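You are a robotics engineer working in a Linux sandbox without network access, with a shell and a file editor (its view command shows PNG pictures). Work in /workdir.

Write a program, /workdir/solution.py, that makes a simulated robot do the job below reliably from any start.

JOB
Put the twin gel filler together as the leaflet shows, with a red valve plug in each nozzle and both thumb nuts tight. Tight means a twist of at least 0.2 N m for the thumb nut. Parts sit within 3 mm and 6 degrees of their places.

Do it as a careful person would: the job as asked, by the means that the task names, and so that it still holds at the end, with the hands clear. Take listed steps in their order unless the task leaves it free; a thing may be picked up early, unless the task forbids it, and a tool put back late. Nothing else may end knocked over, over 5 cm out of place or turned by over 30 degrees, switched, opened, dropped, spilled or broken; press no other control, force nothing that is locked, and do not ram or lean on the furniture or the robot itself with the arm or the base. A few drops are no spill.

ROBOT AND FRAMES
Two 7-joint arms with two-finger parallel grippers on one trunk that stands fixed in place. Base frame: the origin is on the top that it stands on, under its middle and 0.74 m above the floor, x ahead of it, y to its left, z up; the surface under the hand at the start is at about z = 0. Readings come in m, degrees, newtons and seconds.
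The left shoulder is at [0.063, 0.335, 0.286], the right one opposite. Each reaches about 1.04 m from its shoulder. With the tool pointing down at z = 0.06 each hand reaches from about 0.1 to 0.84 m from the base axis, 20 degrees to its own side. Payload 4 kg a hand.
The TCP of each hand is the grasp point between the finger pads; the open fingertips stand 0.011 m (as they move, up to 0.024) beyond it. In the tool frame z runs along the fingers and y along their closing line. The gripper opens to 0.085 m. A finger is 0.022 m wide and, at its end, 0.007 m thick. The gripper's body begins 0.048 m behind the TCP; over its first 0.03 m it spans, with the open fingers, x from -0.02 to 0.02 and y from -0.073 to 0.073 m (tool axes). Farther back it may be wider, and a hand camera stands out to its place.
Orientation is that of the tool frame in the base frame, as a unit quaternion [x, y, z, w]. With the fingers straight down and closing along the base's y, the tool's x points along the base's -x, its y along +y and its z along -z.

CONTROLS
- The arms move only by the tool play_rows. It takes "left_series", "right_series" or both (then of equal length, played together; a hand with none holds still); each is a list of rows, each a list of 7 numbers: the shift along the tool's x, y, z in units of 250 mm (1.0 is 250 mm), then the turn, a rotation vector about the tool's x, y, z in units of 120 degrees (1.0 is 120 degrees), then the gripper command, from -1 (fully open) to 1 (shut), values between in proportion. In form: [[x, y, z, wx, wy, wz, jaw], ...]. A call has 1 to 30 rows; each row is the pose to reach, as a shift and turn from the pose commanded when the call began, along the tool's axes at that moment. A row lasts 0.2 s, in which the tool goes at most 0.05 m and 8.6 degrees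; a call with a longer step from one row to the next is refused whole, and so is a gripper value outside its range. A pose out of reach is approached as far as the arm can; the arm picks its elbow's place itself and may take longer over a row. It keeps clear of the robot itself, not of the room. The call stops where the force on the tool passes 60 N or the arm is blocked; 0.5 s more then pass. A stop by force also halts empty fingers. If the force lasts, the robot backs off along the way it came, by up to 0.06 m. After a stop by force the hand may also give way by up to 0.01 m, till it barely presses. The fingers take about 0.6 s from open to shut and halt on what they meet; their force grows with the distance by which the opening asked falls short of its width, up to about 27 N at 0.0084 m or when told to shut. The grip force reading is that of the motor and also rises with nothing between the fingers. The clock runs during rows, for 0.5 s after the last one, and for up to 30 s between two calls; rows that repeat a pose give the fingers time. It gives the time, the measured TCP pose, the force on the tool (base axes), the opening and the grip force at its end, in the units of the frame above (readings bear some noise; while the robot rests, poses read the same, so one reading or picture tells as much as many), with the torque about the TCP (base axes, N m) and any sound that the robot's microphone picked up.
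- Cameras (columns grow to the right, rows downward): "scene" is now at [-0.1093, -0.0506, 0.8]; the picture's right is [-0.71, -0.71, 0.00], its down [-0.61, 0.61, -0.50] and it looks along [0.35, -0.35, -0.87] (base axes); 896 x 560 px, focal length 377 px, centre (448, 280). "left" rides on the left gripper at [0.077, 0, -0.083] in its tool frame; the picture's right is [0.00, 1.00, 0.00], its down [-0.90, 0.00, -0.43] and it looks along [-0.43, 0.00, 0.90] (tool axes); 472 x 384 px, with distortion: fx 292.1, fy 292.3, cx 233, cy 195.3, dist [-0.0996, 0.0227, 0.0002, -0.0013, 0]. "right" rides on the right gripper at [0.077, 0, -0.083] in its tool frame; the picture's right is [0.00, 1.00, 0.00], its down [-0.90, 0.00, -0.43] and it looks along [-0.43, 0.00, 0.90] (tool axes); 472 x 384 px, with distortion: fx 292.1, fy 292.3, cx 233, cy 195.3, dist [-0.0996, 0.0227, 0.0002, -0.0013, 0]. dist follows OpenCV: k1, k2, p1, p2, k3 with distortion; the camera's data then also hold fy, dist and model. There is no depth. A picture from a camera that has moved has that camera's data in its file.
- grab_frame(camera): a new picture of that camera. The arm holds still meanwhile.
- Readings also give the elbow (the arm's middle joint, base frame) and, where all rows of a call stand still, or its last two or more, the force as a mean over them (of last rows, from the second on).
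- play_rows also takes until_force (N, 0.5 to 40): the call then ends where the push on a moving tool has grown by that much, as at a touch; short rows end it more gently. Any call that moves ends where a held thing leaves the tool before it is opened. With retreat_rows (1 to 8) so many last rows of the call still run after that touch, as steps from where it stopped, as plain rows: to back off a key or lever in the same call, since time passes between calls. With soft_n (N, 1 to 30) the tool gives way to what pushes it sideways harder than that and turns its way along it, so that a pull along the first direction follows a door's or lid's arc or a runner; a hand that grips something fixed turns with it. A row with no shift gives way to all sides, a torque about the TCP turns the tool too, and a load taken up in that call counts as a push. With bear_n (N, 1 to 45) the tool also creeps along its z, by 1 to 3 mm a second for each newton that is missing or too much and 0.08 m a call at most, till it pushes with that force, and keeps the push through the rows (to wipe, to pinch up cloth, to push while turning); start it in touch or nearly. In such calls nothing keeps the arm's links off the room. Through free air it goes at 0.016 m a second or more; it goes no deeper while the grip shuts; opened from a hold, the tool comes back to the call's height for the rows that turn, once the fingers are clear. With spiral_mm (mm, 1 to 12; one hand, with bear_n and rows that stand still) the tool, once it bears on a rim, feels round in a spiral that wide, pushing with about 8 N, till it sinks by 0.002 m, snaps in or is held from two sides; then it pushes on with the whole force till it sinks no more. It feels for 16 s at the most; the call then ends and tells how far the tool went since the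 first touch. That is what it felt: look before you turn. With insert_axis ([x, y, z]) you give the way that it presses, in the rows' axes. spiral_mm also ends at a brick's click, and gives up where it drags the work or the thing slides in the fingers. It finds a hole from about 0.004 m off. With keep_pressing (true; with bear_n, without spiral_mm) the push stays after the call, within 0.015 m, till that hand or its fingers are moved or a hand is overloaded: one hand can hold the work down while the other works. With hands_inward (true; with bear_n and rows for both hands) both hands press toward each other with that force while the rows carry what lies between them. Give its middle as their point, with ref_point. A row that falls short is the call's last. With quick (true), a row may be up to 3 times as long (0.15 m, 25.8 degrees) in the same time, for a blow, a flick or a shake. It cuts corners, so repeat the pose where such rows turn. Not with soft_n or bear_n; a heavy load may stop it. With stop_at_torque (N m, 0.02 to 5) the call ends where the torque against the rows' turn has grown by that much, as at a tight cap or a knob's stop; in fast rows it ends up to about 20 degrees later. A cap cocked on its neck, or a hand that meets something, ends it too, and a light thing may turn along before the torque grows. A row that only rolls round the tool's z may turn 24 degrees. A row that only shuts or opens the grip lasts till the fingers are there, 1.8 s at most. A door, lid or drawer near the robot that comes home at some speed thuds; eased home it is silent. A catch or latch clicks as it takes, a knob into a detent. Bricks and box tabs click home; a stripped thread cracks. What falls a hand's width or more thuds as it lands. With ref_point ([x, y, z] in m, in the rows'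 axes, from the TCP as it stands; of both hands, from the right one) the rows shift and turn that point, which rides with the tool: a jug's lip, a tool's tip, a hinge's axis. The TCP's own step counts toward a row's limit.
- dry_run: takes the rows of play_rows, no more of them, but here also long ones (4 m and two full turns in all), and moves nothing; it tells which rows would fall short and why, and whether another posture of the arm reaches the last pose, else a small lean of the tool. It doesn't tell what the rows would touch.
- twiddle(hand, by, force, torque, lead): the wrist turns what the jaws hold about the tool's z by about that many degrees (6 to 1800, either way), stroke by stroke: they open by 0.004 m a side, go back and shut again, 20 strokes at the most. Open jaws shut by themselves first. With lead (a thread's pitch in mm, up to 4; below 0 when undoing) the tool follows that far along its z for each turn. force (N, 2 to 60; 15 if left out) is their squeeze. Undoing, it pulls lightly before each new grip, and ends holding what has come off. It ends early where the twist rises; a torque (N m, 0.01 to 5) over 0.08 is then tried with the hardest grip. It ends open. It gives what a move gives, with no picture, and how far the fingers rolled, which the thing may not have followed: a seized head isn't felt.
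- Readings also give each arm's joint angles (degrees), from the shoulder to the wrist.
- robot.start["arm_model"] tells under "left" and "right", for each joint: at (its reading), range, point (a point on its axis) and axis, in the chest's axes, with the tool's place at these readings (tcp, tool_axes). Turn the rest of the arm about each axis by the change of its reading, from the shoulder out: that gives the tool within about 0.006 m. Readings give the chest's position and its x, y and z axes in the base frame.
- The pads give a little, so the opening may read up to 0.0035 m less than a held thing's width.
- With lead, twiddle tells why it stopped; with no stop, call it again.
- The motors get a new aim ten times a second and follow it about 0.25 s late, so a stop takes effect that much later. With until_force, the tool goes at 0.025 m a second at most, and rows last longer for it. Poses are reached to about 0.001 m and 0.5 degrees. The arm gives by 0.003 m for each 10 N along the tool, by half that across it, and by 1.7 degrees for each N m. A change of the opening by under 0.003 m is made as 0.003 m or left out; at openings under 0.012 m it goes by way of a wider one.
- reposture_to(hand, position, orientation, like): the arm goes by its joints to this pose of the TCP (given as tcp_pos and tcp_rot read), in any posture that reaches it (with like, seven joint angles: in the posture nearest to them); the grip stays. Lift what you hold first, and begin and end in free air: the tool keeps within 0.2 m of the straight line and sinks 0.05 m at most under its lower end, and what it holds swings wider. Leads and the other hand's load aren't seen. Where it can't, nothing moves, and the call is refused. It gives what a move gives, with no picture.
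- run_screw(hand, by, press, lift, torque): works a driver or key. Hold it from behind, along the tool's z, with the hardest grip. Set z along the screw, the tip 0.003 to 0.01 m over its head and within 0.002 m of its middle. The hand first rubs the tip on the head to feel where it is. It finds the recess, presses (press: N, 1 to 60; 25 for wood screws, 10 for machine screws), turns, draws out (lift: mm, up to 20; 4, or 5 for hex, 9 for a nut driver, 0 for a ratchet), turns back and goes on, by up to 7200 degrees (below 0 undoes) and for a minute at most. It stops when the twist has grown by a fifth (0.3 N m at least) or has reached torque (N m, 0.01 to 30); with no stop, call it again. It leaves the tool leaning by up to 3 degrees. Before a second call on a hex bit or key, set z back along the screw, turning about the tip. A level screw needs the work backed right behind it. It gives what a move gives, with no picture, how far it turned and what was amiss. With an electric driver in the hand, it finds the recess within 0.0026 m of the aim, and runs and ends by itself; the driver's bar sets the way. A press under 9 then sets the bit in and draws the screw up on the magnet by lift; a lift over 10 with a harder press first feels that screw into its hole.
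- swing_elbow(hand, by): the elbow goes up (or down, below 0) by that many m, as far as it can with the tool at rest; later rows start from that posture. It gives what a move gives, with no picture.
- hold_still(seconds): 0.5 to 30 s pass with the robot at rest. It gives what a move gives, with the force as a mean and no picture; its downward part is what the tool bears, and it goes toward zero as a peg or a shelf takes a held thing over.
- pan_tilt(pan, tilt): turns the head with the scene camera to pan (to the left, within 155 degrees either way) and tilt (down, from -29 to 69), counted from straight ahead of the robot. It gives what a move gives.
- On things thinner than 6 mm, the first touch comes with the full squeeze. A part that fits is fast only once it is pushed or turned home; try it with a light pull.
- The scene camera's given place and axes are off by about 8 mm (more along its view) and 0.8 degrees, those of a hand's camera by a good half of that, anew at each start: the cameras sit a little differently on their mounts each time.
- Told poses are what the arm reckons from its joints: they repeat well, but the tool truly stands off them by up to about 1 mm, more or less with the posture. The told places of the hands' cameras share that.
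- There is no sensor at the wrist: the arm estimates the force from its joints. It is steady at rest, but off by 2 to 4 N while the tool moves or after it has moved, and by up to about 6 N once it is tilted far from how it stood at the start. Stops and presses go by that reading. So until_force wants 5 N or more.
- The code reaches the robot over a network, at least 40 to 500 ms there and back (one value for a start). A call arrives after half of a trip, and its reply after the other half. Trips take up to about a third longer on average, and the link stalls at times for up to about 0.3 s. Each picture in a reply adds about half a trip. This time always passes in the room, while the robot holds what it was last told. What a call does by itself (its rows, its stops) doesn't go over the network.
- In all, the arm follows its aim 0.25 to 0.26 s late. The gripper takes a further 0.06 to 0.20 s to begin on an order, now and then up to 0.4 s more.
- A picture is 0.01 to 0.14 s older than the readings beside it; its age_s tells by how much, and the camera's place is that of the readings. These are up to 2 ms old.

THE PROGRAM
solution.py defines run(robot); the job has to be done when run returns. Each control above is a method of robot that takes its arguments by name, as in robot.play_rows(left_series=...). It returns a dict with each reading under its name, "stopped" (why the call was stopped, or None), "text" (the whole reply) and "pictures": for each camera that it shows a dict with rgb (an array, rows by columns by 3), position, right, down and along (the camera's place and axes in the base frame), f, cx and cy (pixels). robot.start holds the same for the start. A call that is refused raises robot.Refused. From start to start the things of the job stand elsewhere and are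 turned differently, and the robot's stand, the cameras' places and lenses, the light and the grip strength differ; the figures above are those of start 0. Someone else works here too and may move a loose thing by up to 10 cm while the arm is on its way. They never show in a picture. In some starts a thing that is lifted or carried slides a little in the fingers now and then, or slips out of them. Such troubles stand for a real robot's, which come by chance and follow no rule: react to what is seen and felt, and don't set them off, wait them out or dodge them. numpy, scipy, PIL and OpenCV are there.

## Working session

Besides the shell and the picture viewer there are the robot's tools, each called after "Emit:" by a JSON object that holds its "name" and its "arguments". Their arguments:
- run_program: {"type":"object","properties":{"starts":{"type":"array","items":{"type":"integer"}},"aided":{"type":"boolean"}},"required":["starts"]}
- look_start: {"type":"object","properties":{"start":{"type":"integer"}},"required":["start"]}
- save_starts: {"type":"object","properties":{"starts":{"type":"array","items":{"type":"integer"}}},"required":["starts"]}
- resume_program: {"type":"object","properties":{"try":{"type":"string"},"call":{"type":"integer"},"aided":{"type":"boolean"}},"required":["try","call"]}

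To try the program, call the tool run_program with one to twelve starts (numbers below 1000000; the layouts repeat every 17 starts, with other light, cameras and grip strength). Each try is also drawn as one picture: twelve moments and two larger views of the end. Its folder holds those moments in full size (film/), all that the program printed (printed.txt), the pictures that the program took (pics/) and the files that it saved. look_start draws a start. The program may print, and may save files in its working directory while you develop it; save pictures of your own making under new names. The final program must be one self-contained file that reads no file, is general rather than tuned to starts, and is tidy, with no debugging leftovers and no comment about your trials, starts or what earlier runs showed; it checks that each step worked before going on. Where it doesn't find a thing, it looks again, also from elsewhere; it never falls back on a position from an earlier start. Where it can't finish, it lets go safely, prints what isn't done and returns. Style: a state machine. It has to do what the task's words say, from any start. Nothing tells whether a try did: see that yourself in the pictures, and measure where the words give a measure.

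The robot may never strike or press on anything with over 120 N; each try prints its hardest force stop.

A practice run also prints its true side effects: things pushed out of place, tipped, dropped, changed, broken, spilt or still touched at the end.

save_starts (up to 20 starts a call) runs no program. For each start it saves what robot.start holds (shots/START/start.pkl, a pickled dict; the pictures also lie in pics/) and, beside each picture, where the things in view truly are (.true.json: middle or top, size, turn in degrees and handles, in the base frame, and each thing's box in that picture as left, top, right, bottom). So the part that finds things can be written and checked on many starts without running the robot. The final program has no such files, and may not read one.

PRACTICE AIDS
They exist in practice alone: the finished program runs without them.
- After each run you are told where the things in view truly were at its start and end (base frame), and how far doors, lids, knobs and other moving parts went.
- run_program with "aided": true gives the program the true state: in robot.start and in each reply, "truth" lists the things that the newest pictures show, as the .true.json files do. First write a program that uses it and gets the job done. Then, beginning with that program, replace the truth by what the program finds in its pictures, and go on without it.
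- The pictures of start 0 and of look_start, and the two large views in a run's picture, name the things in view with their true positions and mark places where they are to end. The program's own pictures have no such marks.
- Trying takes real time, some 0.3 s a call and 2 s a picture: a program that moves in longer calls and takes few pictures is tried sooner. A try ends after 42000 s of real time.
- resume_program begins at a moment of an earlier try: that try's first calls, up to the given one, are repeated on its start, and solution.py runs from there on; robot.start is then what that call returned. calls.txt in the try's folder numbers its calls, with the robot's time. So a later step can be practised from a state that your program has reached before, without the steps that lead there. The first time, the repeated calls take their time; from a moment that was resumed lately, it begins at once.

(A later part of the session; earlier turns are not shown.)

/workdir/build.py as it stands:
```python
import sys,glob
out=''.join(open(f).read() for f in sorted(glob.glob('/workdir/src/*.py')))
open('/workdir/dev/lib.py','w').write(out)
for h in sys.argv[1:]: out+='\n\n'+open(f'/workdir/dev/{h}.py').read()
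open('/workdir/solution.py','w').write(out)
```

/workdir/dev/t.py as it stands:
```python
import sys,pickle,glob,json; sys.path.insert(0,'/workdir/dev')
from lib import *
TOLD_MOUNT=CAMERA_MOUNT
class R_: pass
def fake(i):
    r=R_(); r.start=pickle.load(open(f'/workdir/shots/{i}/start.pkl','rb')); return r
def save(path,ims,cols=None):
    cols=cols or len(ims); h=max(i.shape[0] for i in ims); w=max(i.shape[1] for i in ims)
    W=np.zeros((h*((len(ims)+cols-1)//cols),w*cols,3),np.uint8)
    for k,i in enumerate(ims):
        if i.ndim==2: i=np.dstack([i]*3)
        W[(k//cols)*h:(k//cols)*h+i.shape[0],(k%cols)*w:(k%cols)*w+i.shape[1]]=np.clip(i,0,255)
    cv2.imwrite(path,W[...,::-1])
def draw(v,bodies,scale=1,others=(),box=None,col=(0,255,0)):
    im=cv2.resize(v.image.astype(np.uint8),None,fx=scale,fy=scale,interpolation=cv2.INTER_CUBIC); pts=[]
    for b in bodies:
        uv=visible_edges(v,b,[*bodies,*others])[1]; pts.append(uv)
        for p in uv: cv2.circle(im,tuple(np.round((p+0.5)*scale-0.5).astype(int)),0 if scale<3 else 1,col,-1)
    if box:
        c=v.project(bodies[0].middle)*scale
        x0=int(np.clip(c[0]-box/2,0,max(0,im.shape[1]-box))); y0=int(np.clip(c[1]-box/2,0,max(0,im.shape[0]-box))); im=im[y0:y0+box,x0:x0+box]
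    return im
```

```bash
cd /workdir/dev && python3 tr.py 046_start133 79 152 | cut -c1-150
```

```text
  79 165.7 play  [ -1.8  -0.5 193.2] w50.0 F[-0.1 -0.4 -2.8]  
== 79 insert nozzle plate load off [ 0.3  0.6 -0.7] [ 0.  -0.1  0. ]
  80 167.1 play {'until_force': 7} [ -1.7  -1.2 188.9] w50.0 F[ 0.5 -0.7 -1.8] stopped in row 1 (right hand): the force on t 
  81 168.0 play  [ -1.7  -1.7 188.8] w50.0 F[ 1.7 -1.7  1.2]  
  82 look [ -0.3  -1.7 188.8]  plate[ -0.  -1. 171.]t1
  83 169.9 play  [ -1.2  -0.1 207.1] w50.0 F[-0.5  0.  -2.5]  
== 83 carry nozzle plate load off [ 0.3  0.6 -0.7] [ 0.  -0.1  0. ]
  84 171.8 play  [ -1.5 -65.5 214.1] w50.0 F[ 0.7 -1.3 -2.5]  
  85 look [  0.1 -65.4 214.3]  plate[ -0.3 -65.4 197. ]t0
== 85 line_up nozzle plate load off [ 0.3  0.6 -0.7] [ 0.  -0.1  0. ]
  86 174.3 play  [ -2.1   0.1 196.6] w50.0 F[ 0.1 -0.1 -2.6]  
  87 look [ -1.3  -0.4 196.8]  plate[ -1.7   0.4 179. ]t0
  88 176.2 play  [ -1.    0.2 192.6] w50.0 F[ 0.6 -0.4 -1.4]  
== 88 insert nozzle plate load off [ 0.3  0.6 -0.7] [ 0.  -0.1  0. ]
  89 177.6 play {'until_force': 7} [ -1.8  -0.6 187.8] w50.0 F[-0.3 -1.7 -2.1] stopped in row 1 (right hand): the force on t 
  90 178.5 play  [ -1.8  -0.5 187.9] w50.0 F[-1.2 -3.7  0.1]  
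  91 look [ -0.6  -1.  187.9]  plate[ -1.   -0.3 171. ]t1
  92 180.4 play  [ -0.7   0.2 208. ] w50.0 F[-0.1 -0.4 -1.7]  
== 92 carry nozzle plate load off [ 0.3  0.6 -0.7] [ 0.  -0.1  0. ]
  93 182.4 play  [ -1.7 -66.5 213.7] w50.0 F[ 0.9 -1.4 -2.1]  
  94 look [ -0.5 -66.7 214. ]  plate[ -1.2 -66.1 197. ]t1
== 94 line_up nozzle plate load off [ 0.3  0.6 -0.7] [ 0.  -0.1  0. ]
  95 184.9 play  [ -1.6  -0.6 197.3] w50.0 F[ 0.9 -0.4 -1.7]  
  96 look [ -0.5  -0.8 196.8]  plate[ -1.3  -0.5 180. ]t1
  97 186.8 play  [ -1.7  -0.4 192.5] w50.0 F[ 0.4 -0.1 -1.8]  
== 97 insert nozzle plate load off [ 0.3  0.6 -0.7] [ 0.  -0.1  0. ]
  98 188.0 play {'until_force': 7} [ -1.3  -1.5 184.9] w50.0 F[-0.1 -2.1  3. ]  
  99 look [ -0.5  -1.7 185. ]  plate[ -0.6  -1.1 168. ]t3
  100 190.7 play {'until_force': 7} [ -2.7  -2.1 171.2] w50.0 F[-0.8 -1.7 -0.2] stopped in row 1 (right hand): the force on t 
  101 191.7 play  [ -2.7  -2.2 171.2] w50.0 F[-2.2 -3.6 -0.9]  
  102 look [ -1.8  -2.2 171.5]  plate[ -2.   -1.2 155. ]t12
  103 194.2 play {'until_force': 14} [  2.6  -0.4 185.2] w50.0 F[-3.  -2.9 -3.2]  
  104 195.1 play  [  4.4   0.6 204.5] w50.4 F[ 0.4 -1.  -2.7]  
== 104 carry nozzle plate load off [0.9 0.5 0.9] [ -0.1 -12.7   0.2]
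  105 196.3 play  [  1.5 -65.6 220.1] w50.4 F[ 0.5 -0.9 -1.8]  
  106 look [  3.  -66.3 220.5]  plate[ -1.6 -64.9 204. ]t5
== 106 carry nozzle plate load off [0.9 0.4 1.2] [ -0.6 -17.9   0.7]
  107 198.8 play  [  1.9 -65.3 220.5] w50.4 F[ 0.9 -1.2 -2.2]  
== 107 set_aside nozzle plate load off [0.9 0.4 1.2] [ -0.6 -17.9   0.7]
  108 202.6 play  [-159.4   70.3   58.6] w50.0 F[ 0.8 -1.1 -3.5]  
  109 205.1 play {'until_force': 7} [-160.6   69.8   27.4] w50.0 F[ 0.8 -0.6 -0.9] stopped in row 2 (right hand): the force on t 
  110 206.0 play  [-160.7   69.8   27.4] w50.0 F[-1.1 -1.3  1.1]  
  111 207.6 play  [-160.5   69.8   27.3] w60.5 F[ 0.9 -1.4 -0.9]  
  112 208.9 play  [-144.    69.9   93.9] w60.5 F[ 1.2 -1.6 -1.3]  
== 112 search nozzle plate 
  113 210.2 play  [-144.5   69.9   93.6] w40.3 F[ 1.3 -1.6 -1.1]  
  114 211.4 play  [-144.    69.9  152. ] w40.3 F[ 1.  -1.1 -2.5]  
  115 213.9 play  [-179.6   92.5  149.5] w40.3 F[ 0.4 -1.  -0.8]  
  116 look [-178.3   91.9  149.1]  plate[-163.2   71.1   11. ]t14
  117 217.3 play  [-187.8   58.   150.4] w40.3 F[ 1.6 -0.2 -1.4]  
  118 look [-186.5   57.3  150.2]  plate[-163.2   71.1   11. ]t14
  119 220.6 play  [-153.8   46.7  151.1] w40.3 F[-0.6 -0.3 -1. ]  
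  120 look [-152.8   46.7  150.9]  plate[-163.2   71.1   11. ]t14
== 120 choose nozzle plate 
== 120 find_base nozzle plate 
  121 225.3 play  [-153.7   46.8  306.6] w40.3 F[ 0.  -0.3 -1.6]  
  122 226.6 play  [-153.9   46.7  306.6] w85.3 F[ 0.  -0.7 -1.1]  
  123 229.5 play  [ 74.3 -87.8 323.1] w85.3 F[ 0.3 -0.3 -1.2]  
  124 look [ 75.3 -87.7 323. ]  plate[-163.2   71.1   11. ]t14
  125 233.6 play  [-81.1 -84.9 322.2] w85.3 F[ 0.6 -1.7 -0.1]  
  126 look [-79.7 -85.3 321.7]  plate[-163.2   71.1   11. ]t14
  127 236.9 play  [-91.4  73.8 323.9] w85.3 F[ 0.2 -2.  -0.3]  
  128 look [-90.1  73.7 323.8]  plate[-163.2   71.1   11. ]t14
== 128 choose nozzle plate 
== 128 pick nozzle plate lean 0 at [ 557.2 -515.8   19.3] tilt 14 final True
  129 239.6 play  [-89.   76.  323.7] w65.9 F[ 0.2 -2.  -0.4]  
  130 241.9 play  [-161.1   97.9   96.3] w65.9 F[ 0.6 -1.  -0.8]  
  131 look [-160.1   97.4   96.6]  plate[-160.8   76.6   11. ]t14
  132 243.5 play  [-160.5   85.9   47.3] w65.9 F[ 0.4 -1.1 -0.6]  
  133 245.0 play {'until_force': 9} [-160.8   81.5   30. ] w65.9 F[ 1.1 -0.6 -0.4]  
  134 246.8 play  [-160.4   81.6   30.1] w50.0 F[ 1.2 -0.2 -0.4]  
  135 look [-159.5   81.2   30.1]  plate[-160.1   77.3   11. ]t14
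  136 249.1 play  [-160.6   81.3   70.5] w50.0 F[ 1.1 -0.9 -3.4]  
== 136 carry nozzle plate load off [-0.7  0.6 -0.1] [ 0.   0.2 -0. ]
  137 252.5 play  [  0.4 -64.8 216.1] w50.0 F[-0.4 -0.  -2.7]  
  138 look [  1.4 -65.1 216. ]  plate[ -0.1 -63.8 197. ]t0
== 138 line_up nozzle plate load off [-0.7  0.6 -0.1] [ 0.   0.2 -0. ]
  139 255.1 play  [ -1.1  -0.2 197.6] w50.0 F[ 1.  -0.8 -2.4]  
  140 look [  0.   -0.9 197.8]  plate[ -1.    0.3 178. ]t0
  141 257.0 play  [ -0.4  -0.5 194.4] w50.0 F[ 0.7 -0.6 -3.2]  
== 141 insert nozzle plate load off [-0.7  0.6 -0.1] [ 0.   0.2 -0. ]
  142 258.2 play {'until_force': 7} [ -0.4   0.3 182.8] w50.0 F[ 1.  -0.4 -3.4]  
  143 look [  0.6   0.1 183.2]  plate[ -0.3   1.  163. ]t0
  144 264.0 play {'until_force': 7} [-0.4  0.8 95.7] w50.0 F[ 0.8 -0.2 -2.9] stopped in row 3 (right hand): the force on t 
  145 264.9 play  [-0.5  0.5 95.7] w50.0 F[2.3 0.7 2.1]  
== 145 release nozzle plate load off [-0.7  0.6 -0.1] [ 0.   0.2 -0. ]
  146 266.5 play  [-0.5  0.5 95.9] w58.4 F[ 1.3 -0.3 -1. ]  
  147 267.8 play  [ -0.2  -0.2 138.8] w58.4 F[ 0.  -0.6 -0.4]  
  148 look [  0.8  -0.2 138.4]  plate[-0.3  1.  76. ]t0
== 148 finish nozzle plate 
  149 270.1 play  [ -0.7  -0.7 317.3] w58.4 F[ 0.3 -0.7 -1. ]  
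== 149 end nozzle plate 
```

```bash
cd /workdir/dev; (python3 plantest.py 0 > s0.txt 2>&1 & python3 plantest.py 1 > s1.txt 2>&1; wait); cat s0.txt s1.txt | cut -c1-200; cd .. && python3 build.py && awk 'length>120{print FILENAME": "FNR}' solution.py; python3 -m pyflakes solution.py 2>&1 | head; wc solution.py; head -12 solution.py; tail -5 solution.py
```

```text
14 nozzle(tilt 0) lean 0 w 42 sc 118  7s | plug(tilt 0) lean 5 w 16 sc 113  0s | barrel(tilt 0) lean 5 w 40 sc 119  3s | barrel(tilt 0) lean 10 w 40 sc 118  1s | piston(tilt 0) lean 0 w 8 sc 109  7s |
3 nozzle(tilt 0) lean 20 w 42 sc 104  1s | plug(tilt 0) lean 5 w 16 sc 106  0s | barrel(tilt 0) lean 0 w 40 sc 122  5s | barrel(tilt 0) lean 5 w 40 sc 120  2s | piston(tilt 0) lean 0 w 8 sc 109  6s
7 nozzle(tilt 0) lean 5 w 42 sc 115  2s | nozzle(tilt 0) lean 25 w 42 sc 102  1s | plug(tilt 0) lean 5 w 16 sc 105  0s | barrel(tilt 0) lean 0 w 40 sc 122  11s | barrel(tilt 0) lean 0 w 40 sc 122  6s 
10 nozzle(tilt 0) lean 20 w 42 sc 103  1s | plug(tilt 0) lean 15 w 16 sc 115 RELAY tilt 0 3s | plug(tilt 0) lean 5 w 16 sc 110  0s | barrel(tilt 0) lean 20 w 40 sc 113  1s | piston(tilt 0) lean 0 w 8 
0 nozzle(tilt 0) lean 0 w 42 sc 118  9s | plug(tilt 0) lean 5 w 16 sc 113  0s | barrel(tilt 0) lean 0 w 40 sc 122  11s | barrel(tilt 0) lean 0 w 40 sc 122  5s | piston(tilt 0) lean 15 w 8 sc 99  1s
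12 nozzle(tilt 0) lean 0 w 42 sc 118  8s | plug(tilt 0) lean 5 w 16 sc 101  0s | barrel(tilt 0) lean 0 w 40 sc 122  7s | piston(tilt 100) lean 55 w 8 sc 82 RELAY tilt 0 1s | nut(tilt 0) lean 25 w 25.5
1 nozzle(tilt 0) lean 5 w 42 sc 115  2s | nozzle(tilt 0) lean 10 w 42 sc 111  1s | barrel(tilt 0) lean 0 w 40 sc 122  8s
6 nozzle(tilt 0) lean 0 w 42 sc 118  5s | barrel(tilt 0) lean 5 w 40 sc 120  3s | barrel(tilt 0) lean 5 w 40 sc 120  1s | piston(tilt 0) lean 25 w 8 sc 95  0s | bar(tilt 0) lean 10 w 22 sc 116  0s
16 nozzle(tilt 0) lean 15 w 42 sc 108  1s | piston(tilt 0) lean 10 w 8 sc 102  1s
2 nozzle(tilt 0) lean 30 w 42 sc 99  1s | barrel(tilt 0) lean 20 w 40 sc 113  1s | piston(tilt 0) lean 0 w 8 sc 109  7s | piston(tilt 0) lean 0 w 8 sc 109  6s
5 nozzle(tilt 0) lean 0 w 42 sc 118  6s | nozzle(tilt 0) lean 5 w 42 sc 115  1s | barrel(tilt 0) lean 0 w 40 sc 122  7s | barrel(tilt 0) lean 15 w 40 sc 115  1s | piston(tilt 72) lean 60 w 8 sc 96 REL
9 nozzle(tilt 0) lean 10 w 42 sc 111  2s | nozzle(tilt 0) lean 15 w 42 sc 108  1s | barrel(tilt 0) lean 0 w 40 sc 122  11s | barrel(tilt 0) lean 0 w 40 sc 122  6s | piston(tilt 66) lean 55 w 8 sc 99 R
13 nozzle(tilt 0) lean 0 w 42 sc 118  8s | plug(tilt 0) lean 20 w 16 sc 107 RELAY tilt 0 1s | barrel(tilt 0) lean 5 w 40 sc 120  4s | barrel(tilt 0) lean 15 w 40 sc 114  1s | piston(tilt 100) lean 90 
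8 nozzle(tilt 0) lean 0 w 42 sc 118  9s | plug(tilt 180) lean 150 w 7.5 sc 57 RELAY tilt 90 1s | plug(tilt 90) lean 45 w 16 sc 90 RELAY tilt 0 2s | barrel(tilt 0) lean 0 w 40 sc 122  5s | barrel(tilt 
15 nozzle(tilt 0) lean 0 w 42 sc 118  7s | plug(tilt 0) lean 5 w 16 sc 105  0s | barrel(tilt 3) lean 10 w 40 sc 116  1s | barrel(tilt 90) lean 30 w 40 sc 96  0s | piston(tilt 1) lean 10 w 8 sc 102  1s
4 nozzle(tilt 0) lean 15 w 42 sc 108  2s | nozzle(tilt 0) lean 25 w 42 sc 102  1s | plug(tilt 0) lean 5 w 16 sc 113  0s | barrel(tilt 3) lean 0 w 40 sc 122  7s | barrel(tilt 0) lean 5 w 40 sc 118  2s 
11 nozzle(tilt 0) lean 5 w 42 sc 113  2s | nozzle(tilt 0) lean 25 w 42 sc 102  1s | barrel(tilt 0) lean 0 w 40 sc 122  7s | barrel(tilt 0) lean 10 w 40 sc 118  2s | piston(tilt 0) lean 25 w 8 sc 95  0
python3.13: No module named pyflakes
  2167  13400 105873 solution.py
"""Puts the twin gel filler together as its leaflet shows.

The arm nearer to the work surveys the board with its hand camera and finds each part by fitting a
model to the pictures. It takes the parts in the leaflet's order, stands up those that lie askew,
lines each one up by sight and feels it into its place. The state machine is the class Job.
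Lengths are in mm, angles in degrees, forces in N; a pose is a 4 x 4 matrix in the base frame.
"""
import itertools
from contextlib import suppress
from dataclasses import dataclass
from functools import cache, cached_property, partial

            self.arm.rise(CLEAR + 80)


def run(robot):
    Job(robot).run()
```

```bash
cd /workdir && python3 - <<'E'
import ast,re,collections
s=open('solution.py').read(); t=ast.parse(s)
names=set()
for n in ast.walk(t):
    if isinstance(n,(ast.FunctionDef,ast.ClassDef)): names.add(n.name)
    if isinstance(n,ast.Name) and isinstance(n.ctx,ast.Store): names.add(n.id)
    if isinstance(n,ast.Attribute) and isinstance(n.ctx,ast.Store): names.add(n.attr)
    if isinstance(n,ast.alias): names.add(n.asname or n.name)
    if isinstance(n,ast.arg): names.add(n.arg)
c=collections.Counter(re.findall(r'\w+',s))
print([n for n in names if c[n]<2])
E
sed -n '/^def fit_part/,/^def find_parts/p' solution.py
```

```text
['__post_init__']
def fit_part(kind, point, views, known):
    """The part seen about the point, in the pose that agrees best with the views."""
    shape, tops = SHAPES[kind], tops_under(point, known)
    middle = shape.core.mean(0)
    views = [view for view in views if view.inside(view.project(point), -20)]
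    patches = {view: cv2.GaussianBlur(colour(view, kind), (0, 0), 2) for view in views}
    has_stem = kind in ("nozzle", "piston")
    stem_shows = patches.get if kind == "nozzle" else busy
    spots = np.array([shift(*point + (x, y, 0)) for x in (-6, 0, 6) for y in (-6, 0, 6)])
    chance = np.random.default_rng(0)

    def best_of(poses):
        poses = settled(np.array(poses), shape, tops)
        score = share(views, spread_over(poses, shape.core), patches.get)
        if has_stem:
            score += 0.5 * (share(views, spread_over(poses, shape.stem), stem_shows) - 0.5)
        return score.max(), poses[score.argmax()]

    def guesses(lying, wobble, count=1):
        tipped = turn(x=lying) @ shift(*-middle)
        ring = [best_of(spots @ turn(z=yaw) @ tipped) for yaw in range(0, 360, 8)]
        scores = np.array([score for score, _ in ring])
        peaks = scores * (scores >= np.max([np.roll(scores, k) for k in range(-3, 4)], axis=0))
        for _, T in (ring[k] for k in np.argsort(-peaks)[:count]):
            for scale in (1, 0.6, 0.35, 0.2):
                steps = chance.normal(size=(80, 6)) * (8, 8, 0, wobble, wobble, 8) * scale
                steps[0] = 0
                about = shift(*apply(T, middle))
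                _, T = best_of([about @ shift(*step[:3]) @ turn(*step[3:]) @ inv(about) @ T for step in steps])
            yield Body(kind, T, resting=not wobble)

    def fitted(body, settle=True):
        for spreads in ((4, 3, 2), (2, 1.5, 1.2)):
            body.T = settled(body.T[None], shape, tops)[0] if settle else body.T
            refine({body: (6, 6, 0.5, 0, 0, 8) if body.resting else (6, 6, 1, 12, 12, 12)}, views, known, spreads)
        afloat = abs(settled(body.T[None], shape, tops)[0, 2, 3] - body.T[2, 3])
        seen = sum(view.sees(apply(body.T, shape.core), known).mean() for view in views)
        body.score = looks_right(body, views, known) * min(seen / 1.5, 1) - 0.02 * max(afloat - 1.5, 0)
        return body

    def best(bodies):
        return max(bodies, key=lambda body: body.score + 0.06 * body.resting)

    upright = fitted(*guesses(0, 0))
    part = best([upright, fitted(Body(kind, upright.T)), fitted(*guesses(15, 8))])
    if part.score < 0.68 and kind in RESTS:
        lying = [body for angle in RESTS[kind][1:] for body in guesses(angle, 0, 3 if has_stem else 1)]
        for body in [*lying, *guesses(70, 10, kind in ROUND)]:
            part = best([part, fitted(body), fitted(Body(kind, body.T))])
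    sight = np.mean([view.eye for view in views], axis=0) - part.middle
    rivals = [Body(kind, shift(*up * sight / sight[2]) @ part.T, resting=part.resting)
              for up in (-BOARD_TOP, BOARD_TOP)]
    if kind in ("nozzle", "plug", "piston"):
        widest = shift(z=shape.solids[shape.solids[:, 3].argmax(), 2])
        rivals.append(Body(kind, part.T @ widest @ turn(x=180) @ inv(widest)))
    part = best([part, *(fitted(rival, settle=False) for rival in rivals)])
    part = best([part, *(fitted(rival, settle=False) for rival in slid(part))])
    if part.resting:
        part.T = settled(part.T[None], shape, tops)[0]
    part.margin = 2.5
    return part


def find_parts(kind, count, views, known):
```

```bash
cd /workdir && cp solution.py dev/solution_047.py && cp -r src dev/src_047 && grep -c "Spy\|pickle" solution.py; df -h /workdir | tail -1
```

```text
0
/dev/vda        252G  4.2G   78G   6% /
```

Emit:
{"name": "run_program", "arguments": {"starts": [145,146,147,148,149,150,151,152,153,154,155,156]}}

```text
start 145: the program ran to its end; ended at 872 s after 545 calls; force stops 0; side effects: none; picture: runs/047_start145/film.png
truly, at the start (base frame, m): drip pan middle [0.649, -0.643, 0.016], turned -32.0 degrees; nozzle plate middle [0.679, -0.516, 0.022], turned 135.0 degrees; nozzle middle [0.156, -0.158, 0.021], turned -107.0 degrees; valve plug middle [0.554, -0.221, 0.018], turned 163.0 degrees; barrel middle [0.408, -0.397, 0.036], turned 168.0 degrees; piston middle [0.427, -0.516, 0.034], turned -71.0 degrees; nozzle middle [0.272, -0.236, 0.029], turned -9.0 degrees; valve plug middle [0.34, -0.271, 0.018], turned 56.0 degrees; barrel middle [0.464, -0.117, 0.036], turned 20.0 degrees; piston middle [0.425, -0.059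, 0.055], turned 18.0 degrees; clamp plate middle [0.738, -0.457, 0.022], turned 135.0 degrees; push bar middle [0.624, -0.285, 0.015], turned 179.0 degrees; thumb nut middle [0.355, -0.133, 0.014], turned -97.0 degrees; thumb nut middle [0.203, -0.063, 0.006], turned 29.0 degrees; leaflet middle [0.328, -0.581, 0.133], turned 140.0 degrees; filler base middle [0.499, -0.35, 0.092], turned 135.0 degrees
truly, at the end (base frame, m): drip pan middle [0.499, -0.35, 0.028], turned -45.0 degrees; nozzle plate middle [0.498, -0.35, 0.084], turned 135.0 degrees; nozzle middle [0.476, -0.328, 0.082], turned -136.0 degrees; valve plug middle [0.522, -0.373, 0.101], turned 174.0 degrees; barrel middle [0.522, -0.373, 0.124], turned 134.0 degrees; piston middle [0.476, -0.328, 0.15], turned -34.0 degrees; valve plug middle [0.477, -0.328, 0.101], turned 55.0 degrees; barrel middle [0.476, -0.328, 0.124], turned 7.0 degrees; piston middle [0.522, -0.373, 0.15], turned -12.0 degrees; clamp plate middle [0.499, -0.35, 0.156], turned 135.0 degrees; push bar middle [0.499, -0.35, 0.193], turned 135.0 degrees; thumb nut middle [0.442, -0.293, 0.166], turned -146.0 degrees; thumb nut middle [0.555, -0.406, 0.166], turned 40.0 degrees; filler base middle [0.499, -0.35, 0.092], turned 135.0 degrees; filler board middle [0.531, -0.318, 0.018], turned 135.0 degrees; leaflet middle [0.328, -0.581, 0.133], turned 140.0 degrees
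pan: in place
nozzle plate: in place
nozzle: in place
nozzle: in place
plug: in place
plug: in place
barrel: in place
barrel: in place
piston: in place
piston: a piston was set down for a better grasp
piston: in place
clamp plate: in place
nut: in place
nut: in place
bar: in place
The filler is put together.

start 146: the program ran to its end; ended at 1091 s after 617 calls; force stops 0; side effects: none; picture: runs/047_start146/film.png
truly, at the start (base frame, m): drip pan middle [0.692, 0.525, 0.015], turned -49.0 degrees; nozzle plate middle [0.658, 0.679, 0.022], turned -135.0 degrees; nozzle middle [0.242, 0.361, 0.029], turned 122.0 degrees; valve plug middle [0.468, 0.709, 0.018], turned 142.0 degrees; barrel middle [0.375, 0.389, 0.036], turned -135.0 degrees; piston middle [0.549, 0.344, 0.047], turned -164.0 degrees; nozzle middle [0.342, 0.192, 0.029], turned 133.0 degrees; barrel middle [0.195, 0.228, 0.028], turned 80.0 degrees; clamp plate middle [0.599, 0.737, 0.022], turned -135.0 degrees; push bar middle [0.365, 0.546, 0.015], turned -152.0 degrees; thumb nut middle [0.163, 0.301, 0.01], turned 61.0 degrees; thumb nut middle [0.261, 0.448, 0.014], turned 161.0 degrees; filler base middle [0.492, 0.498, 0.092], turned -135.0 degrees; filler board middle [0.46, 0.53, 0.018], turned -135.0 degrees; leaflet middle [0.699, 0.22, 0.133], turned -122.0 degrees
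truly, at the end (base frame, m): drip pan middle [0.492, 0.499, 0.028], turned -135.0 degrees; nozzle plate middle [0.492, 0.5, 0.084], turned -135.0 degrees; nozzle middle [0.47, 0.477, 0.082], turned 125.0 degrees; piston middle [0.516, 0.522, 0.15], turned -162.0 degrees; clamp plate middle [0.492, 0.499, 0.156], turned -135.0 degrees; push bar middle [0.493, 0.499, 0.193], turned -135.0 degrees; thumb nut middle [0.548, 0.555, 0.166], turned 74.0 degrees; thumb nut middle [0.434, 0.443, 0.166], turned 72.0 degrees; filler base middle [0.491, 0.499, 0.092], turned -135.0 degrees; filler board middle [0.46, 0.53, 0.018], turned -135.0 degrees; leaflet middle [0.699, 0.22, 0.133], turned -122.0 degrees
pan: it stopped 3 mm short
pan: in place
nozzle plate: in place
nozzle: in place
nozzle: in place
plug: in place
plug: a plug was set down for a better grasp
plug: in place
barrel: in place
barrel: in place
piston: in place
piston: in place
clamp plate: in place
nut: a nut was set down for a better grasp
nut: in place
nut: a nut was set down for a better grasp
nut: in place
bar: in place
The filler is put together.

start 147: the program ran to its end; ended at 973 s after 605 calls; force stops 0; side effects: none; picture: runs/047_start147/film.png
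truly, at the start (base frame, m): drip pan middle [0.604, -0.543, 0.016], turned -47.0 degrees; nozzle plate middle [0.679, -0.516, 0.022], turned 135.0 degrees; nozzle middle [0.188, -0.249, 0.021], turned -174.0 degrees; valve plug middle [0.501, -0.185, 0.018], turned 47.0 degrees; barrel middle [0.295, -0.353, 0.028], turned -3.0 degrees; piston middle [0.348, -0.401, 0.047], turned -78.0 degrees; nozzle middle [0.279, -0.237, 0.029], turned -9.0 degrees; valve plug middle [0.311, -0.089, 0.018], turned -58.0 degrees; barrel middle [0.371, -0.11, 0.036], turned 72.0 degrees; piston middle [0.125, -0.179, 0.047], turned -63.0 degrees; clamp plate middle [0.738, -0.457, 0.022], turned 135.0 degrees; push bar middle [0.632, -0.297, 0.015], turned 148.0 degrees; thumb nut middle [0.451, -0.114, 0.014], turned -101.0 degrees; thumb nut middle [0.187, -0.154, 0.014], turned -125.0 degrees; leaflet middle [0.267, -0.594, 0.133], turned 132.0 degrees; filler base middle [0.499, -0.35, 0.092], turned 135.0 degrees
truly, at the end (base frame, m): drip pan middle [0.499, -0.35, 0.028], turned -45.0 degrees; nozzle plate middle [0.5, -0.35, 0.084], turned 135.0 degrees; nozzle middle [0.477, -0.328, 0.082], turned 146.0 degrees; valve plug middle [0.478, -0.328, 0.101], turned 10.0 degrees; barrel middle [0.477, -0.328, 0.124], turned -7.0 degrees; piston middle [0.522, -0.372, 0.15], turned -80.0 degrees; nozzle middle [0.523, -0.372, 0.082], turned -52.0 degrees; valve plug middle [0.523, -0.372, 0.101], turned -62.0 degrees; barrel middle [0.522, -0.372, 0.124], turned 48.0 degrees; piston middle [0.477, -0.328, 0.15], turned -59.0 degrees; clamp plate middle [0.499, -0.35, 0.156], turned 135.0 degrees; push bar middle [0.499, -0.35, 0.193], turned 137.0 degrees; thumb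 nut middle [0.556, -0.406, 0.166], turned -75.0 degrees; thumb nut middle [0.442, -0.293, 0.166], turned -176.0 degrees; filler base middle [0.499, -0.349, 0.092], turned 135.0 degrees; filler board middle [0.531, -0.318, 0.018], turned 135.0 degrees
pan: in place
nozzle plate: in place
nozzle: in place
nozzle: in place
plug: the grasp missed
plug: in place
plug: a plug was set down for a better grasp
plug: in place
barrel: in place
barrel: in place
piston: in place
piston: in place
clamp plate: in place
nut: in place
nut: a nut was set down for a better grasp
nut: in place
bar: in place
The filler is put together.

start 148: the program ran to its end; ended at 924 s after 584 calls; force stops 0; side effects: none; picture: runs/047_start148/film.png
truly, at the start (base frame, m): drip pan middle [0.673, -0.655, 0.016], turned -18.0 degrees; nozzle plate middle [0.679, -0.516, 0.022], turned 135.0 degrees; nozzle middle [0.38, -0.202, 0.029], turned 133.0 degrees; valve plug middle [0.496, -0.073, 0.018], turned 46.0 degrees; barrel middle [0.337, -0.386, 0.028], turned -170.0 degrees; piston middle [0.405, -0.46, 0.047], turned -30.0 degrees; nozzle middle [0.233, -0.062, 0.021], turned 118.0 degrees; valve plug middle [0.184, -0.158, 0.018], turned 31.0 degrees; barrel middle [0.467, -0.129, 0.036], turned -80.0 degrees; piston middle [0.255, 0.042, 0.011], turned 76.0 degrees; clamp plate middle [0.738, -0.457, 0.022], turned 135.0 degrees; push bar middle [0.68, -0.291, 0.015], turned -48.0 degrees; thumb nut middle [0.239, -0.298, 0.006], turned 40.0 degrees; thumb nut middle [0.354, -0.057, 0.014], turned -142.0 degrees; leaflet middle [0.292, -0.605, 0.133], turned 126.0 degrees; filler base middle [0.499, -0.35, 0.092], turned 135.0 degrees
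truly, at the end (base frame, m): drip pan middle [0.499, -0.349, 0.028], turned -45.0 degrees; nozzle plate middle [0.498, -0.349, 0.084], turned 135.0 degrees; nozzle middle [0.521, -0.372, 0.082], turned 107.0 degrees; valve plug middle [0.522, -0.371, 0.101], turned 29.0 degrees; barrel middle [0.476, -0.327, 0.124], turned -171.0 degrees; piston middle [0.522, -0.372, 0.15], turned -32.0 degrees; nozzle middle [0.476, -0.327, 0.082], turned 126.0 degrees; barrel middle [0.522, -0.372, 0.124], turned -124.0 degrees; piston middle [0.476, -0.327, 0.15], turned 119.0 degrees; clamp plate middle [0.498, -0.349, 0.156], turned 135.0 degrees; push bar middle [0.499, -0.35, 0.193], turned -44.0 degrees; thumb nut middle [0.442, -0.293, 0.166], turned -91.0 degrees; thumb nut middle [0.555, -0.406, 0.166], turned -106.0 degrees; filler base middle [0.499, -0.349, 0.092], turned 135.0 degrees; filler board middle [0.53, -0.318, 0.018], turned 135.0 degrees; leaflet middle [0.292, -0.605, 0.133], turned 126.0 degrees
pan: in place
nozzle plate: in place
nozzle: in place
nozzle: in place
plug: in place
plug: a plug was set down for a better grasp
plug: in place
barrel: in place
barrel: in place
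piston: in place
piston: a piston was set down for a better grasp
piston: in place
clamp plate: in place
nut: in place
nut: a nut was set down for a better grasp
nut: in place
bar: in place
The filler is put together.

start 149: the program ran to its end; ended at 1064 s after 670 calls; force stops 0; side effects: none; picture: runs/047_start149/film.png
truly, at the start (base frame, m): drip pan middle [0.651, -0.65, 0.016], turned 110.0 degrees; nozzle plate middle [0.679, -0.516, 0.022], turned 135.0 degrees; nozzle middle [0.18, -0.091, 0.021], turned -114.0 degrees; valve plug middle [0.495, -0.481, 0.018], turned 18.0 degrees; barrel middle [0.325, -0.303, 0.036], turned 95.0 degrees; piston middle [0.332, -0.457, 0.011], turned 171.0 degrees; nozzle middle [0.442, -0.059, 0.029], turned -80.0 degrees; valve plug middle [0.211, -0.238, 0.01], turned 36.0 degrees; barrel middle [0.182, -0.19, 0.036], turned -160.0 degrees; piston middle [0.342, 0.054, 0.047], turned 33.0 degrees; clamp plate middle [0.738, -0.457, 0.022], turned 135.0 degrees; push bar middle [0.629, -0.282, 0.015], turned -48.0 degrees; thumb nut middle [0.274, -0.003, 0.006], turned 56.0 degrees; thumb nut middle [0.223, -0.142, 0.014], turned -81.0 degrees; filler base middle [0.499, -0.35, 0.092], turned 135.0 degrees; leaflet middle [0.284, -0.622, 0.133], turned 131.0 degrees
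truly, at the end (base frame, m): drip pan middle [0.499, -0.349, 0.028], turned 135.0 degrees; nozzle plate middle [0.499, -0.35, 0.084], turned 135.0 degrees; nozzle middle [0.477, -0.327, 0.082], turned -82.0 degrees; barrel middle [0.522, -0.372, 0.124], turned 116.0 degrees; piston middle [0.477, -0.327, 0.15], turned 168.0 degrees; nozzle middle [0.522, -0.372, 0.082], turned -114.0 degrees; piston middle [0.522, -0.373, 0.15], turned 39.0 degrees; clamp plate middle [0.499, -0.35, 0.156], turned 135.0 degrees; push bar middle [0.5, -0.35, 0.193], turned -46.0 degrees; thumb nut middle [0.555, -0.406, 0.166], turned 67.0 degrees; thumb nut middle [0.442, -0.293, 0.166], turned -134.0 degrees; filler base middle [0.499, -0.35, 0.092], turned 135.0 degrees; filler board middle [0.531, -0.318, 0.018], turned 135.0 degrees; leaflet middle [0.284, -0.622, 0.133], turned 131.0 degrees
pan: it lies on a rail
pan: in place
nozzle plate: it slipped out of the fingers
nozzle plate: in place
nozzle: in place
nozzle: in place
plug: in place
plug: a plug was set down for a better grasp
plug: in place
barrel: in place
barrel: in place
piston: in place
piston: it slipped out of the fingers
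piston: a piston was set down for a better grasp
piston: in place
clamp plate: in place
nut: in place
nut: it slipped out of the fingers
nut: in place
bar: in place
The filler is put together.

start 150: the program ran to its end; ended at 923 s after 582 calls; force stops 0; side effects: none; picture: runs/047_start150/film.png
truly, at the start (base frame, m): drip pan middle [0.619, -0.596, 0.016], turned -62.0 degrees; nozzle plate middle [0.679, -0.516, 0.022], turned 135.0 degrees; nozzle middle [0.334, 0.025, 0.021], turned -136.0 degrees; valve plug middle [0.489, -0.199, 0.018], turned 59.0 degrees; barrel middle [0.305, -0.351, 0.028], turned -44.0 degrees; piston middle [0.385, -0.441, 0.047], turned 32.0 degrees; nozzle middle [0.263, -0.024, 0.021], turned 146.0 degrees; valve plug middle [0.283, -0.226, 0.018], turned -1.0 degrees; barrel middle [0.145, -0.132, 0.028], turned -108.0 degrees; piston middle [0.21, -0.067, 0.047], turned 46.0 degrees; clamp plate middle [0.738, -0.457, 0.022], turned 135.0 degrees; push bar middle [0.626, -0.256, 0.015], turned -153.0 degrees; thumb nut middle [0.416, -0.114, 0.014], turned -150.0 degrees; thumb nut middle [0.277, -0.3, 0.011], turned -149.0 degrees; leaflet middle [0.313, -0.6, 0.133], turned 132.0 degrees; filler base middle [0.499, -0.35, 0.092], turned 135.0 degrees
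truly, at the end (base frame, m): drip pan middle [0.499, -0.348, 0.028], turned -45.0 degrees; nozzle plate middle [0.498, -0.35, 0.084], turned 135.0 degrees; nozzle middle [0.476, -0.327, 0.082], turned -141.0 degrees; valve plug middle [0.522, -0.373, 0.101], turned 18.0 degrees; barrel middle [0.522, -0.373, 0.124], turned -61.0 degrees; piston middle [0.476, -0.327, 0.15], turned 31.0 degrees; piston middle [0.522, -0.373, 0.15], turned -8.0 degrees; clamp plate middle [0.499, -0.35, 0.156], turned 135.0 degrees; push bar middle [0.499, -0.35, 0.193], turned 135.0 degrees; thumb nut middle [0.556, -0.406, 0.166], turned -133.0 degrees; thumb nut middle [0.442, -0.293, 0.166], turned 178.0 degrees; filler base middle [0.499, -0.349, 0.092], turned 135.0 degrees; filler board middle [0.531, -0.318, 0.018], turned 135.0 degrees; leaflet middle [0.313, -0.6, 0.133], turned 132.0 degrees
pan: it stopped 2 mm short
pan: in place
nozzle plate: in place
nozzle: in place
nozzle: in place
plug: in place
plug: in place
barrel: in place
barrel: in place
piston: in place
piston: in place
clamp plate: in place
nut: it slipped out of the fingers
nut: in place
nut: a nut was set down for a better grasp
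nut: in place
bar: in place
The filler is put together.

start 151: the program ran to its end; ended at 1027 s after 542 calls; force stops 0; side effects: none; picture: runs/047_start151/film.png
truly, at the start (base frame, m): drip pan middle [0.606, -0.587, 0.016], turned 135.0 degrees; nozzle plate middle [0.679, -0.516, 0.022], turned 135.0 degrees; nozzle middle [0.332, -0.167, 0.029], turned -170.0 degrees; valve plug middle [0.552, -0.144, 0.018], turned 164.0 degrees; barrel middle [0.288, -0.346, 0.028], turned 58.0 degrees; piston middle [0.358, -0.284, 0.055], turned -133.0 degrees; nozzle middle [0.393, -0.22, 0.029], turned -142.0 degrees; valve plug middle [0.255, -0.225, 0.018], turned 174.0 degrees; barrel middle [0.307, 0.033, 0.02], turned 45.0 degrees; piston middle [0.187, -0.166, 0.055], turned -112.0 degrees; clamp plate middle [0.738, -0.457, 0.022], turned 135.0 degrees; push bar middle [0.607, -0.25, 0.015], turned 14.0 degrees; thumb nut middle [0.443, -0.071, 0.014], turned -78.0 degrees; thumb nut middle [0.388, -0.032, 0.014], turned -158.0 degrees; leaflet middle [0.267, -0.535, 0.133], turned 135.0 degrees; filler base middle [0.499, -0.35, 0.092], turned 135.0 degrees
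truly, at the end (base frame, m): drip pan middle [0.499, -0.349, 0.028], turned 135.0 degrees; nozzle plate middle [0.498, -0.35, 0.084], turned 135.0 degrees; nozzle middle [0.521, -0.372, 0.082], turned -157.0 degrees; valve plug middle [0.521, -0.372, 0.101], turned 156.0 degrees; piston middle [0.521, -0.373, 0.15], turned -140.0 degrees; nozzle middle [0.476, -0.327, 0.082], turned -157.0 degrees; barrel middle [0.476, -0.327, 0.124], turned 16.0 degrees; piston middle [0.476, -0.327, 0.15], turned -106.0 degrees; clamp plate middle [0.498, -0.35, 0.156], turned 135.0 degrees; push bar middle [0.498, -0.35, 0.193], turned -46.0 degrees; thumb nut middle [0.555, -0.406, 0.166], turned -74.0 degrees; thumb nut middle [0.442, -0.293, 0.166], turned 154.0 degrees; filler base middle [0.499, -0.349, 0.092], turned 135.0 degrees; filler board middle [0.53, -0.318, 0.018], turned 135.0 degrees; leaflet middle [0.267, -0.535, 0.133], turned 135.0 degrees
pan: in place
nozzle plate: in place
nozzle: in place
nozzle: in place
plug: in place
plug: in place
barrel: in place
barrel: in place
piston: in place
piston: in place
clamp plate: in place
nut: in place
nut: in place
bar: in place
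The filler is put together.

start 152: the program ran to its end; ended at 913 s after 564 calls; force stops 0; side effects: none; picture: runs/047_start152/film.png
truly, at the start (base frame, m): drip pan middle [0.657, -0.634, 0.016], turned -42.0 degrees; nozzle plate middle [0.679, -0.516, 0.022], turned 135.0 degrees; nozzle middle [0.255, -0.069, 0.021], turned 113.0 degrees; valve plug middle [0.474, -0.151, 0.018], turned 149.0 degrees; barrel middle [0.368, -0.367, 0.036], turned -23.0 degrees; piston middle [0.281, -0.343, 0.047], turned 59.0 degrees; nozzle middle [0.149, -0.149, 0.021], turned -83.0 degrees; valve plug middle [0.353, -0.004, 0.018], turned -109.0 degrees; barrel middle [0.33, -0.271, 0.036], turned 20.0 degrees; piston middle [0.411, -0.173, 0.055], turned 81.0 degrees; clamp plate middle [0.738, -0.457, 0.022], turned 135.0 degrees; push bar middle [0.545, -0.176, 0.015], turned 55.0 degrees; thumb nut middle [0.396, -0.041, 0.014], turned 11.0 degrees; thumb nut middle [0.306, -0.1, 0.014], turned -1.0 degrees; leaflet middle [0.304, -0.589, 0.133], turned 130.0 degrees; filler base middle [0.499, -0.35, 0.092], turned 135.0 degrees
truly, at the end (base frame, m): drip pan middle [0.499, -0.35, 0.028], turned -45.0 degrees; nozzle plate middle [0.498, -0.35, 0.084], turned 135.0 degrees; valve plug middle [0.521, -0.372, 0.101], turned 169.0 degrees; barrel middle [0.476, -0.328, 0.124], turned -18.0 degrees; piston middle [0.476, -0.328, 0.15], turned 66.0 degrees; valve plug middle [0.476, -0.327, 0.101], turned -105.0 degrees; barrel middle [0.521, -0.372, 0.124], turned 6.0 degrees; piston middle [0.521, -0.372, 0.15], turned 83.0 degrees; clamp plate middle [0.498, -0.35, 0.156], turned 135.0 degrees; push bar middle [0.499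, -0.351, 0.193], turned -44.0 degrees; thumb nut middle [0.555, -0.406, 0.166], turned 22.0 degrees; thumb nut middle [0.442, -0.293, 0.166], turned -44.0 degrees; filler base middle [0.499, -0.35, 0.092], turned 135.0 degrees; filler board middle [0.53, -0.318, 0.018], turned 135.0 degrees; leaflet middle [0.304, -0.589, 0.133], turned 130.0 degrees
pan: in place
nozzle plate: in place
nozzle: in place
nozzle: in place
plug: in place
plug: in place
barrel: in place
barrel: in place
piston: in place
piston: in place
clamp plate: in place
nut: in place
nut: it slipped out of the fingers
nut: it slipped out of the fingers
nut: in place
bar: in place
The filler is put together.

start 153: the program ran to its end; ended at 844 s after 539 calls; force stops 0; side effects: none; picture: runs/047_start153/film.png
truly, at the start (base frame, m): drip pan middle [0.528, -0.55, 0.015], turned -45.0 degrees; nozzle plate middle [0.679, -0.516, 0.022], turned 135.0 degrees; nozzle middle [0.272, 0.008, 0.021], turned -81.0 degrees; valve plug middle [0.52, -0.181, 0.018], turned -66.0 degrees; barrel middle [0.43, -0.477, 0.028], turned -175.0 degrees; piston middle [0.346, -0.341, 0.055], turned -149.0 degrees; nozzle middle [0.32, -0.151, 0.029], turned 130.0 degrees; valve plug middle [0.233, -0.146, 0.018], turned -56.0 degrees; barrel middle [0.448, -0.119, 0.036], turned -4.0 degrees; piston middle [0.21, -0.217, 0.055], turned 29.0 degrees; clamp plate middle [0.738, -0.457, 0.022], turned 135.0 degrees; push bar middle [0.436, -0.029, 0.015], turned -45.0 degrees; thumb nut middle [0.4, -0.064, 0.014], turned -48.0 degrees; thumb nut middle [0.163, -0.101, 0.006], turned -61.0 degrees; leaflet middle [0.252, -0.57, 0.133], turned 146.0 degrees; filler base middle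 [0.499, -0.35, 0.092], turned 135.0 degrees
truly, at the end (base frame, m): drip pan middle [0.5, -0.35, 0.028], turned -45.0 degrees; nozzle plate middle [0.499, -0.35, 0.084], turned 135.0 degrees; valve plug middle [0.522, -0.374, 0.101], turned -58.0 degrees; piston middle [0.522, -0.373, 0.15], turned -147.0 degrees; nozzle middle [0.522, -0.374, 0.082], turned 120.0 degrees; barrel middle [0.522, -0.373, 0.124], turned -11.0 degrees; piston middle [0.477, -0.328, 0.15], turned 21.0 degrees; clamp plate middle [0.499, -0.35, 0.156], turned 135.0 degrees; push bar middle [0.499, -0.351, 0.193], turned -44.0 degrees; thumb nut middle [0.555, -0.406, 0.166], turned -40.0 degrees; thumb nut middle [0.442, -0.293, 0.166], turned -132.0 degrees; filler base middle [0.499, -0.35, 0.092], turned 135.0 degrees; filler board middle [0.53, -0.318, 0.018], turned 135.0 degrees; leaflet middle [0.252, -0.57, 0.133], turned 146.0 degrees
pan: in place
nozzle plate: in place
nozzle: in place
nozzle: in place
plug: in place
plug: in place
barrel: in place
barrel: in place
piston: in place
piston: in place
clamp plate: in place
nut: in place
nut: in place
bar: in place
The filler is put together.

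start 154: the program ran to its end; ended at 1068 s after 635 calls; force stops 0; side effects: none; picture: runs/047_start154/film.png
truly, at the start (base frame, m): drip pan middle [0.595, -0.612, 0.016], turned 120.0 degrees; nozzle plate middle [0.679, -0.516, 0.022], turned 135.0 degrees; nozzle middle [0.284, -0.307, 0.021], turned 137.0 degrees; valve plug middle [0.467, -0.041, 0.018], turned 3.0 degrees; barrel middle [0.359, -0.418, 0.028], turned 1.0 degrees; piston middle [0.344, -0.339, 0.055], turned 47.0 degrees; nozzle middle [0.235, -0.146, 0.029], turned -114.0 degrees; valve plug middle [0.363, -0.006, 0.018], turned -7.0 degrees; barrel middle [0.313, -0.155, 0.036], turned -44.0 degrees; piston middle [0.205, -0.062, 0.047], turned 165.0 degrees; clamp plate middle [0.738, -0.457, 0.022], turned 135.0 degrees; push bar middle [0.53, -0.239, 0.015], turned 145.0 degrees; thumb nut middle [0.39, -0.22, 0.014], turned -53.0 degrees; thumb nut middle [0.301, 0.034, 0.006], turned -84.0 degrees; leaflet middle [0.291, -0.59, 0.133], turned 128.0 degrees; filler base middle [0.499, -0.35, 0.092], turned 135.0 degrees
truly, at the end (base frame, m): drip pan middle [0.499, -0.349, 0.028], turned 135.0 degrees; nozzle plate middle [0.498, -0.349, 0.084], turned 135.0 degrees; nozzle middle [0.52, -0.373, 0.082], turned 118.0 degrees; valve plug middle [0.476, -0.327, 0.101], turned 47.0 degrees; piston middle [0.476, -0.327, 0.15], turned 43.0 degrees; nozzle middle [0.475, -0.327, 0.082], turned -94.0 degrees; valve plug middle [0.521, -0.373, 0.101], turned -12.0 degrees; barrel middle [0.521, -0.373, 0.124], turned -87.0 degrees; piston middle [0.521, -0.373, 0.15], turned 175.0 degrees; clamp plate middle [0.499, -0.35, 0.156], turned 135.0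 degrees; push bar middle [0.499, -0.35, 0.193], turned 134.0 degrees; thumb nut middle [0.442, -0.292, 0.166], turned -106.0 degrees; thumb nut middle [0.555, -0.406, 0.166], turned -81.0 degrees; filler base middle [0.499, -0.349, 0.092], turned 135.0 degrees; filler board middle [0.53, -0.318, 0.018], turned 135.0 degrees; leaflet middle [0.291, -0.59, 0.133], turned 128.0 degrees
pan: in place
nozzle plate: in place
nozzle: in place
nozzle: none was found
nozzle: a barrel was set down for a better grasp
nozzle: in place
plug: in place
plug: in place
barrel: in place
barrel: in place
piston: in place
piston: in place
clamp plate: in place
nut: in place
nut: in place
bar: in place
The filler is put together.

start 155: the program ran to its end; ended at 820 s after 534 calls; force stops 0; side effects: none; picture: runs/047_start155/film.png
truly, at the start (base frame, m): drip pan middle [0.667, 0.489, 0.014], turned 32.0 degrees; nozzle plate middle [0.658, 0.679, 0.022], turned -135.0 degrees; nozzle middle [0.363, 0.221, 0.029], turned 95.0 degrees; valve plug middle [0.339, 0.6, 0.018], turned -10.0 degrees; barrel middle [0.401, 0.371, 0.036], turned -173.0 degrees; piston middle [0.597, 0.385, 0.047], turned -123.0 degrees; nozzle middle [0.167, 0.247, 0.021], turned 155.0 degrees; valve plug middle [0.437, 0.264, 0.01], turned 62.0 degrees; barrel middle [0.224, 0.425, 0.036], turned -176.0 degrees; piston middle [0.347, 0.29, 0.055], turned 130.0 degrees; clamp plate middle [0.599, 0.737, 0.022], turned -135.0 degrees; push bar middle [0.263, 0.515, 0.015], turned -17.0 degrees; thumb nut middle [0.294, 0.167, 0.006], turned -55.0 degrees; thumb nut middle [0.307, 0.11, 0.006], turned -158.0 degrees; filler base middle [0.492, 0.498, 0.092], turned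 -135.0 degrees; filler board middle [0.46, 0.53, 0.018], turned -135.0 degrees
truly, at the end (base frame, m): drip pan middle [0.492, 0.499, 0.028], turned 45.0 degrees; nozzle plate middle [0.491, 0.499, 0.084], turned -135.0 degrees; piston middle [0.514, 0.521, 0.15], turned -121.0 degrees; nozzle middle [0.468, 0.476, 0.082], turned 175.0 degrees; clamp plate middle [0.491, 0.498, 0.156], turned -135.0 degrees; push bar middle [0.492, 0.498, 0.193], turned 45.0 degrees; thumb nut middle [0.434, 0.442, 0.166], turned -165.0 degrees; thumb nut middle [0.548, 0.555, 0.166], turned -130.0 degrees; filler base middle [0.491, 0.499, 0.092], turned -135.0 degrees; filler board middle [0.46, 0.53, 0.018], turned -135.0 degrees; leaflet middle [0.713, 0.247, 0.133], turned -137.0 degrees
pan: in place
nozzle plate: in place
nozzle: in place
nozzle: in place
plug: in place
plug: in place
barrel: in place
barrel: in place
piston: in place
piston: in place
clamp plate: in place
nut: in place
nut: in place
bar: in place
The filler is put together.

start 156: the program ran to its end; ended at 1237 s after 674 calls; force stops 0; side effects: none; picture: runs/047_start156/film.png
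truly, at the start (base frame, m): drip pan middle [0.591, -0.611, 0.016], turned 177.0 degrees; nozzle plate middle [0.644, -0.481, 0.022], turned 135.0 degrees; nozzle middle [0.162, -0.061, 0.021], turned -137.0 degrees; valve plug middle [0.559, -0.188, 0.018], turned -161.0 degrees; barrel middle [0.354, -0.198, 0.036], turned 135.0 degrees; piston middle [0.403, -0.382, 0.055], turned -70.0 degrees; nozzle middle [0.22, -0.267, 0.021], turned 135.0 degrees; valve plug middle [0.145, -0.117, 0.01], turned 169.0 degrees; barrel middle [0.272, -0.207, 0.036], turned 104.0 degrees; piston middle [0.199, 0.008, 0.047], turned -33.0 degrees; clamp plate middle [0.702, -0.422, 0.022], turned 135.0 degrees; push bar middle [0.477, -0.112, 0.015], turned 154.0 degrees; thumb nut middle [0.207, -0.099, 0.014], turned -22.0 degrees; thumb nut middle [0.32, 0.069, 0.01], turned 93.0 degrees; leaflet middle [0.257, -0.597, 0.133], turned 132.0 degrees; pot of basil middle [0.428, -0.916, 0.125], turned 115.0 degrees
truly, at the end (base frame, m): drip pan middle [0.464, -0.314, 0.028], turned 135.0 degrees; nozzle plate middle [0.464, -0.314, 0.084], turned 135.0 degrees; valve plug middle [0.487, -0.337, 0.101], turned 180.0 degrees; barrel middle [0.486, -0.337, 0.124], turned 133.0 degrees; piston middle [0.441, -0.292, 0.15], turned -74.0 degrees; nozzle middle [0.441, -0.292, 0.082], turned 99.0 degrees; barrel middle [0.441, -0.292, 0.124], turned 51.0 degrees; piston middle [0.486, -0.337, 0.15], turned -36.0 degrees; clamp plate middle [0.463, -0.314, 0.156], turned 135.0 degrees; push bar middle [0.464, -0.315, 0.193], turned 135.0 degrees; thumb nut middle [0.52, -0.371, 0.166], turned -3.0 degrees; thumb nut middle [0.407, -0.258, 0.166], turned 28.0 degrees; filler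 base middle [0.463, -0.315, 0.092], turned 135.0 degrees; filler board middle [0.495, -0.283, 0.018], turned 135.0 degrees; leaflet middle [0.257, -0.597, 0.133], turned 132.0 degrees
pan: it stopped 3 mm short
pan: in place
nozzle plate: in place
nozzle: in place
nozzle: the grasp missed
nozzle: laid on its side for a better grasp
nozzle: a nozzle was set down for a better grasp
nozzle: it slipped out of the fingers
nozzle: in place
plug: in place
plug: in place
barrel: in place
barrel: in place
piston: in place
piston: in place
clamp plate: in place
nut: in place
nut: in place
bar: in place
The filler is put together.
```

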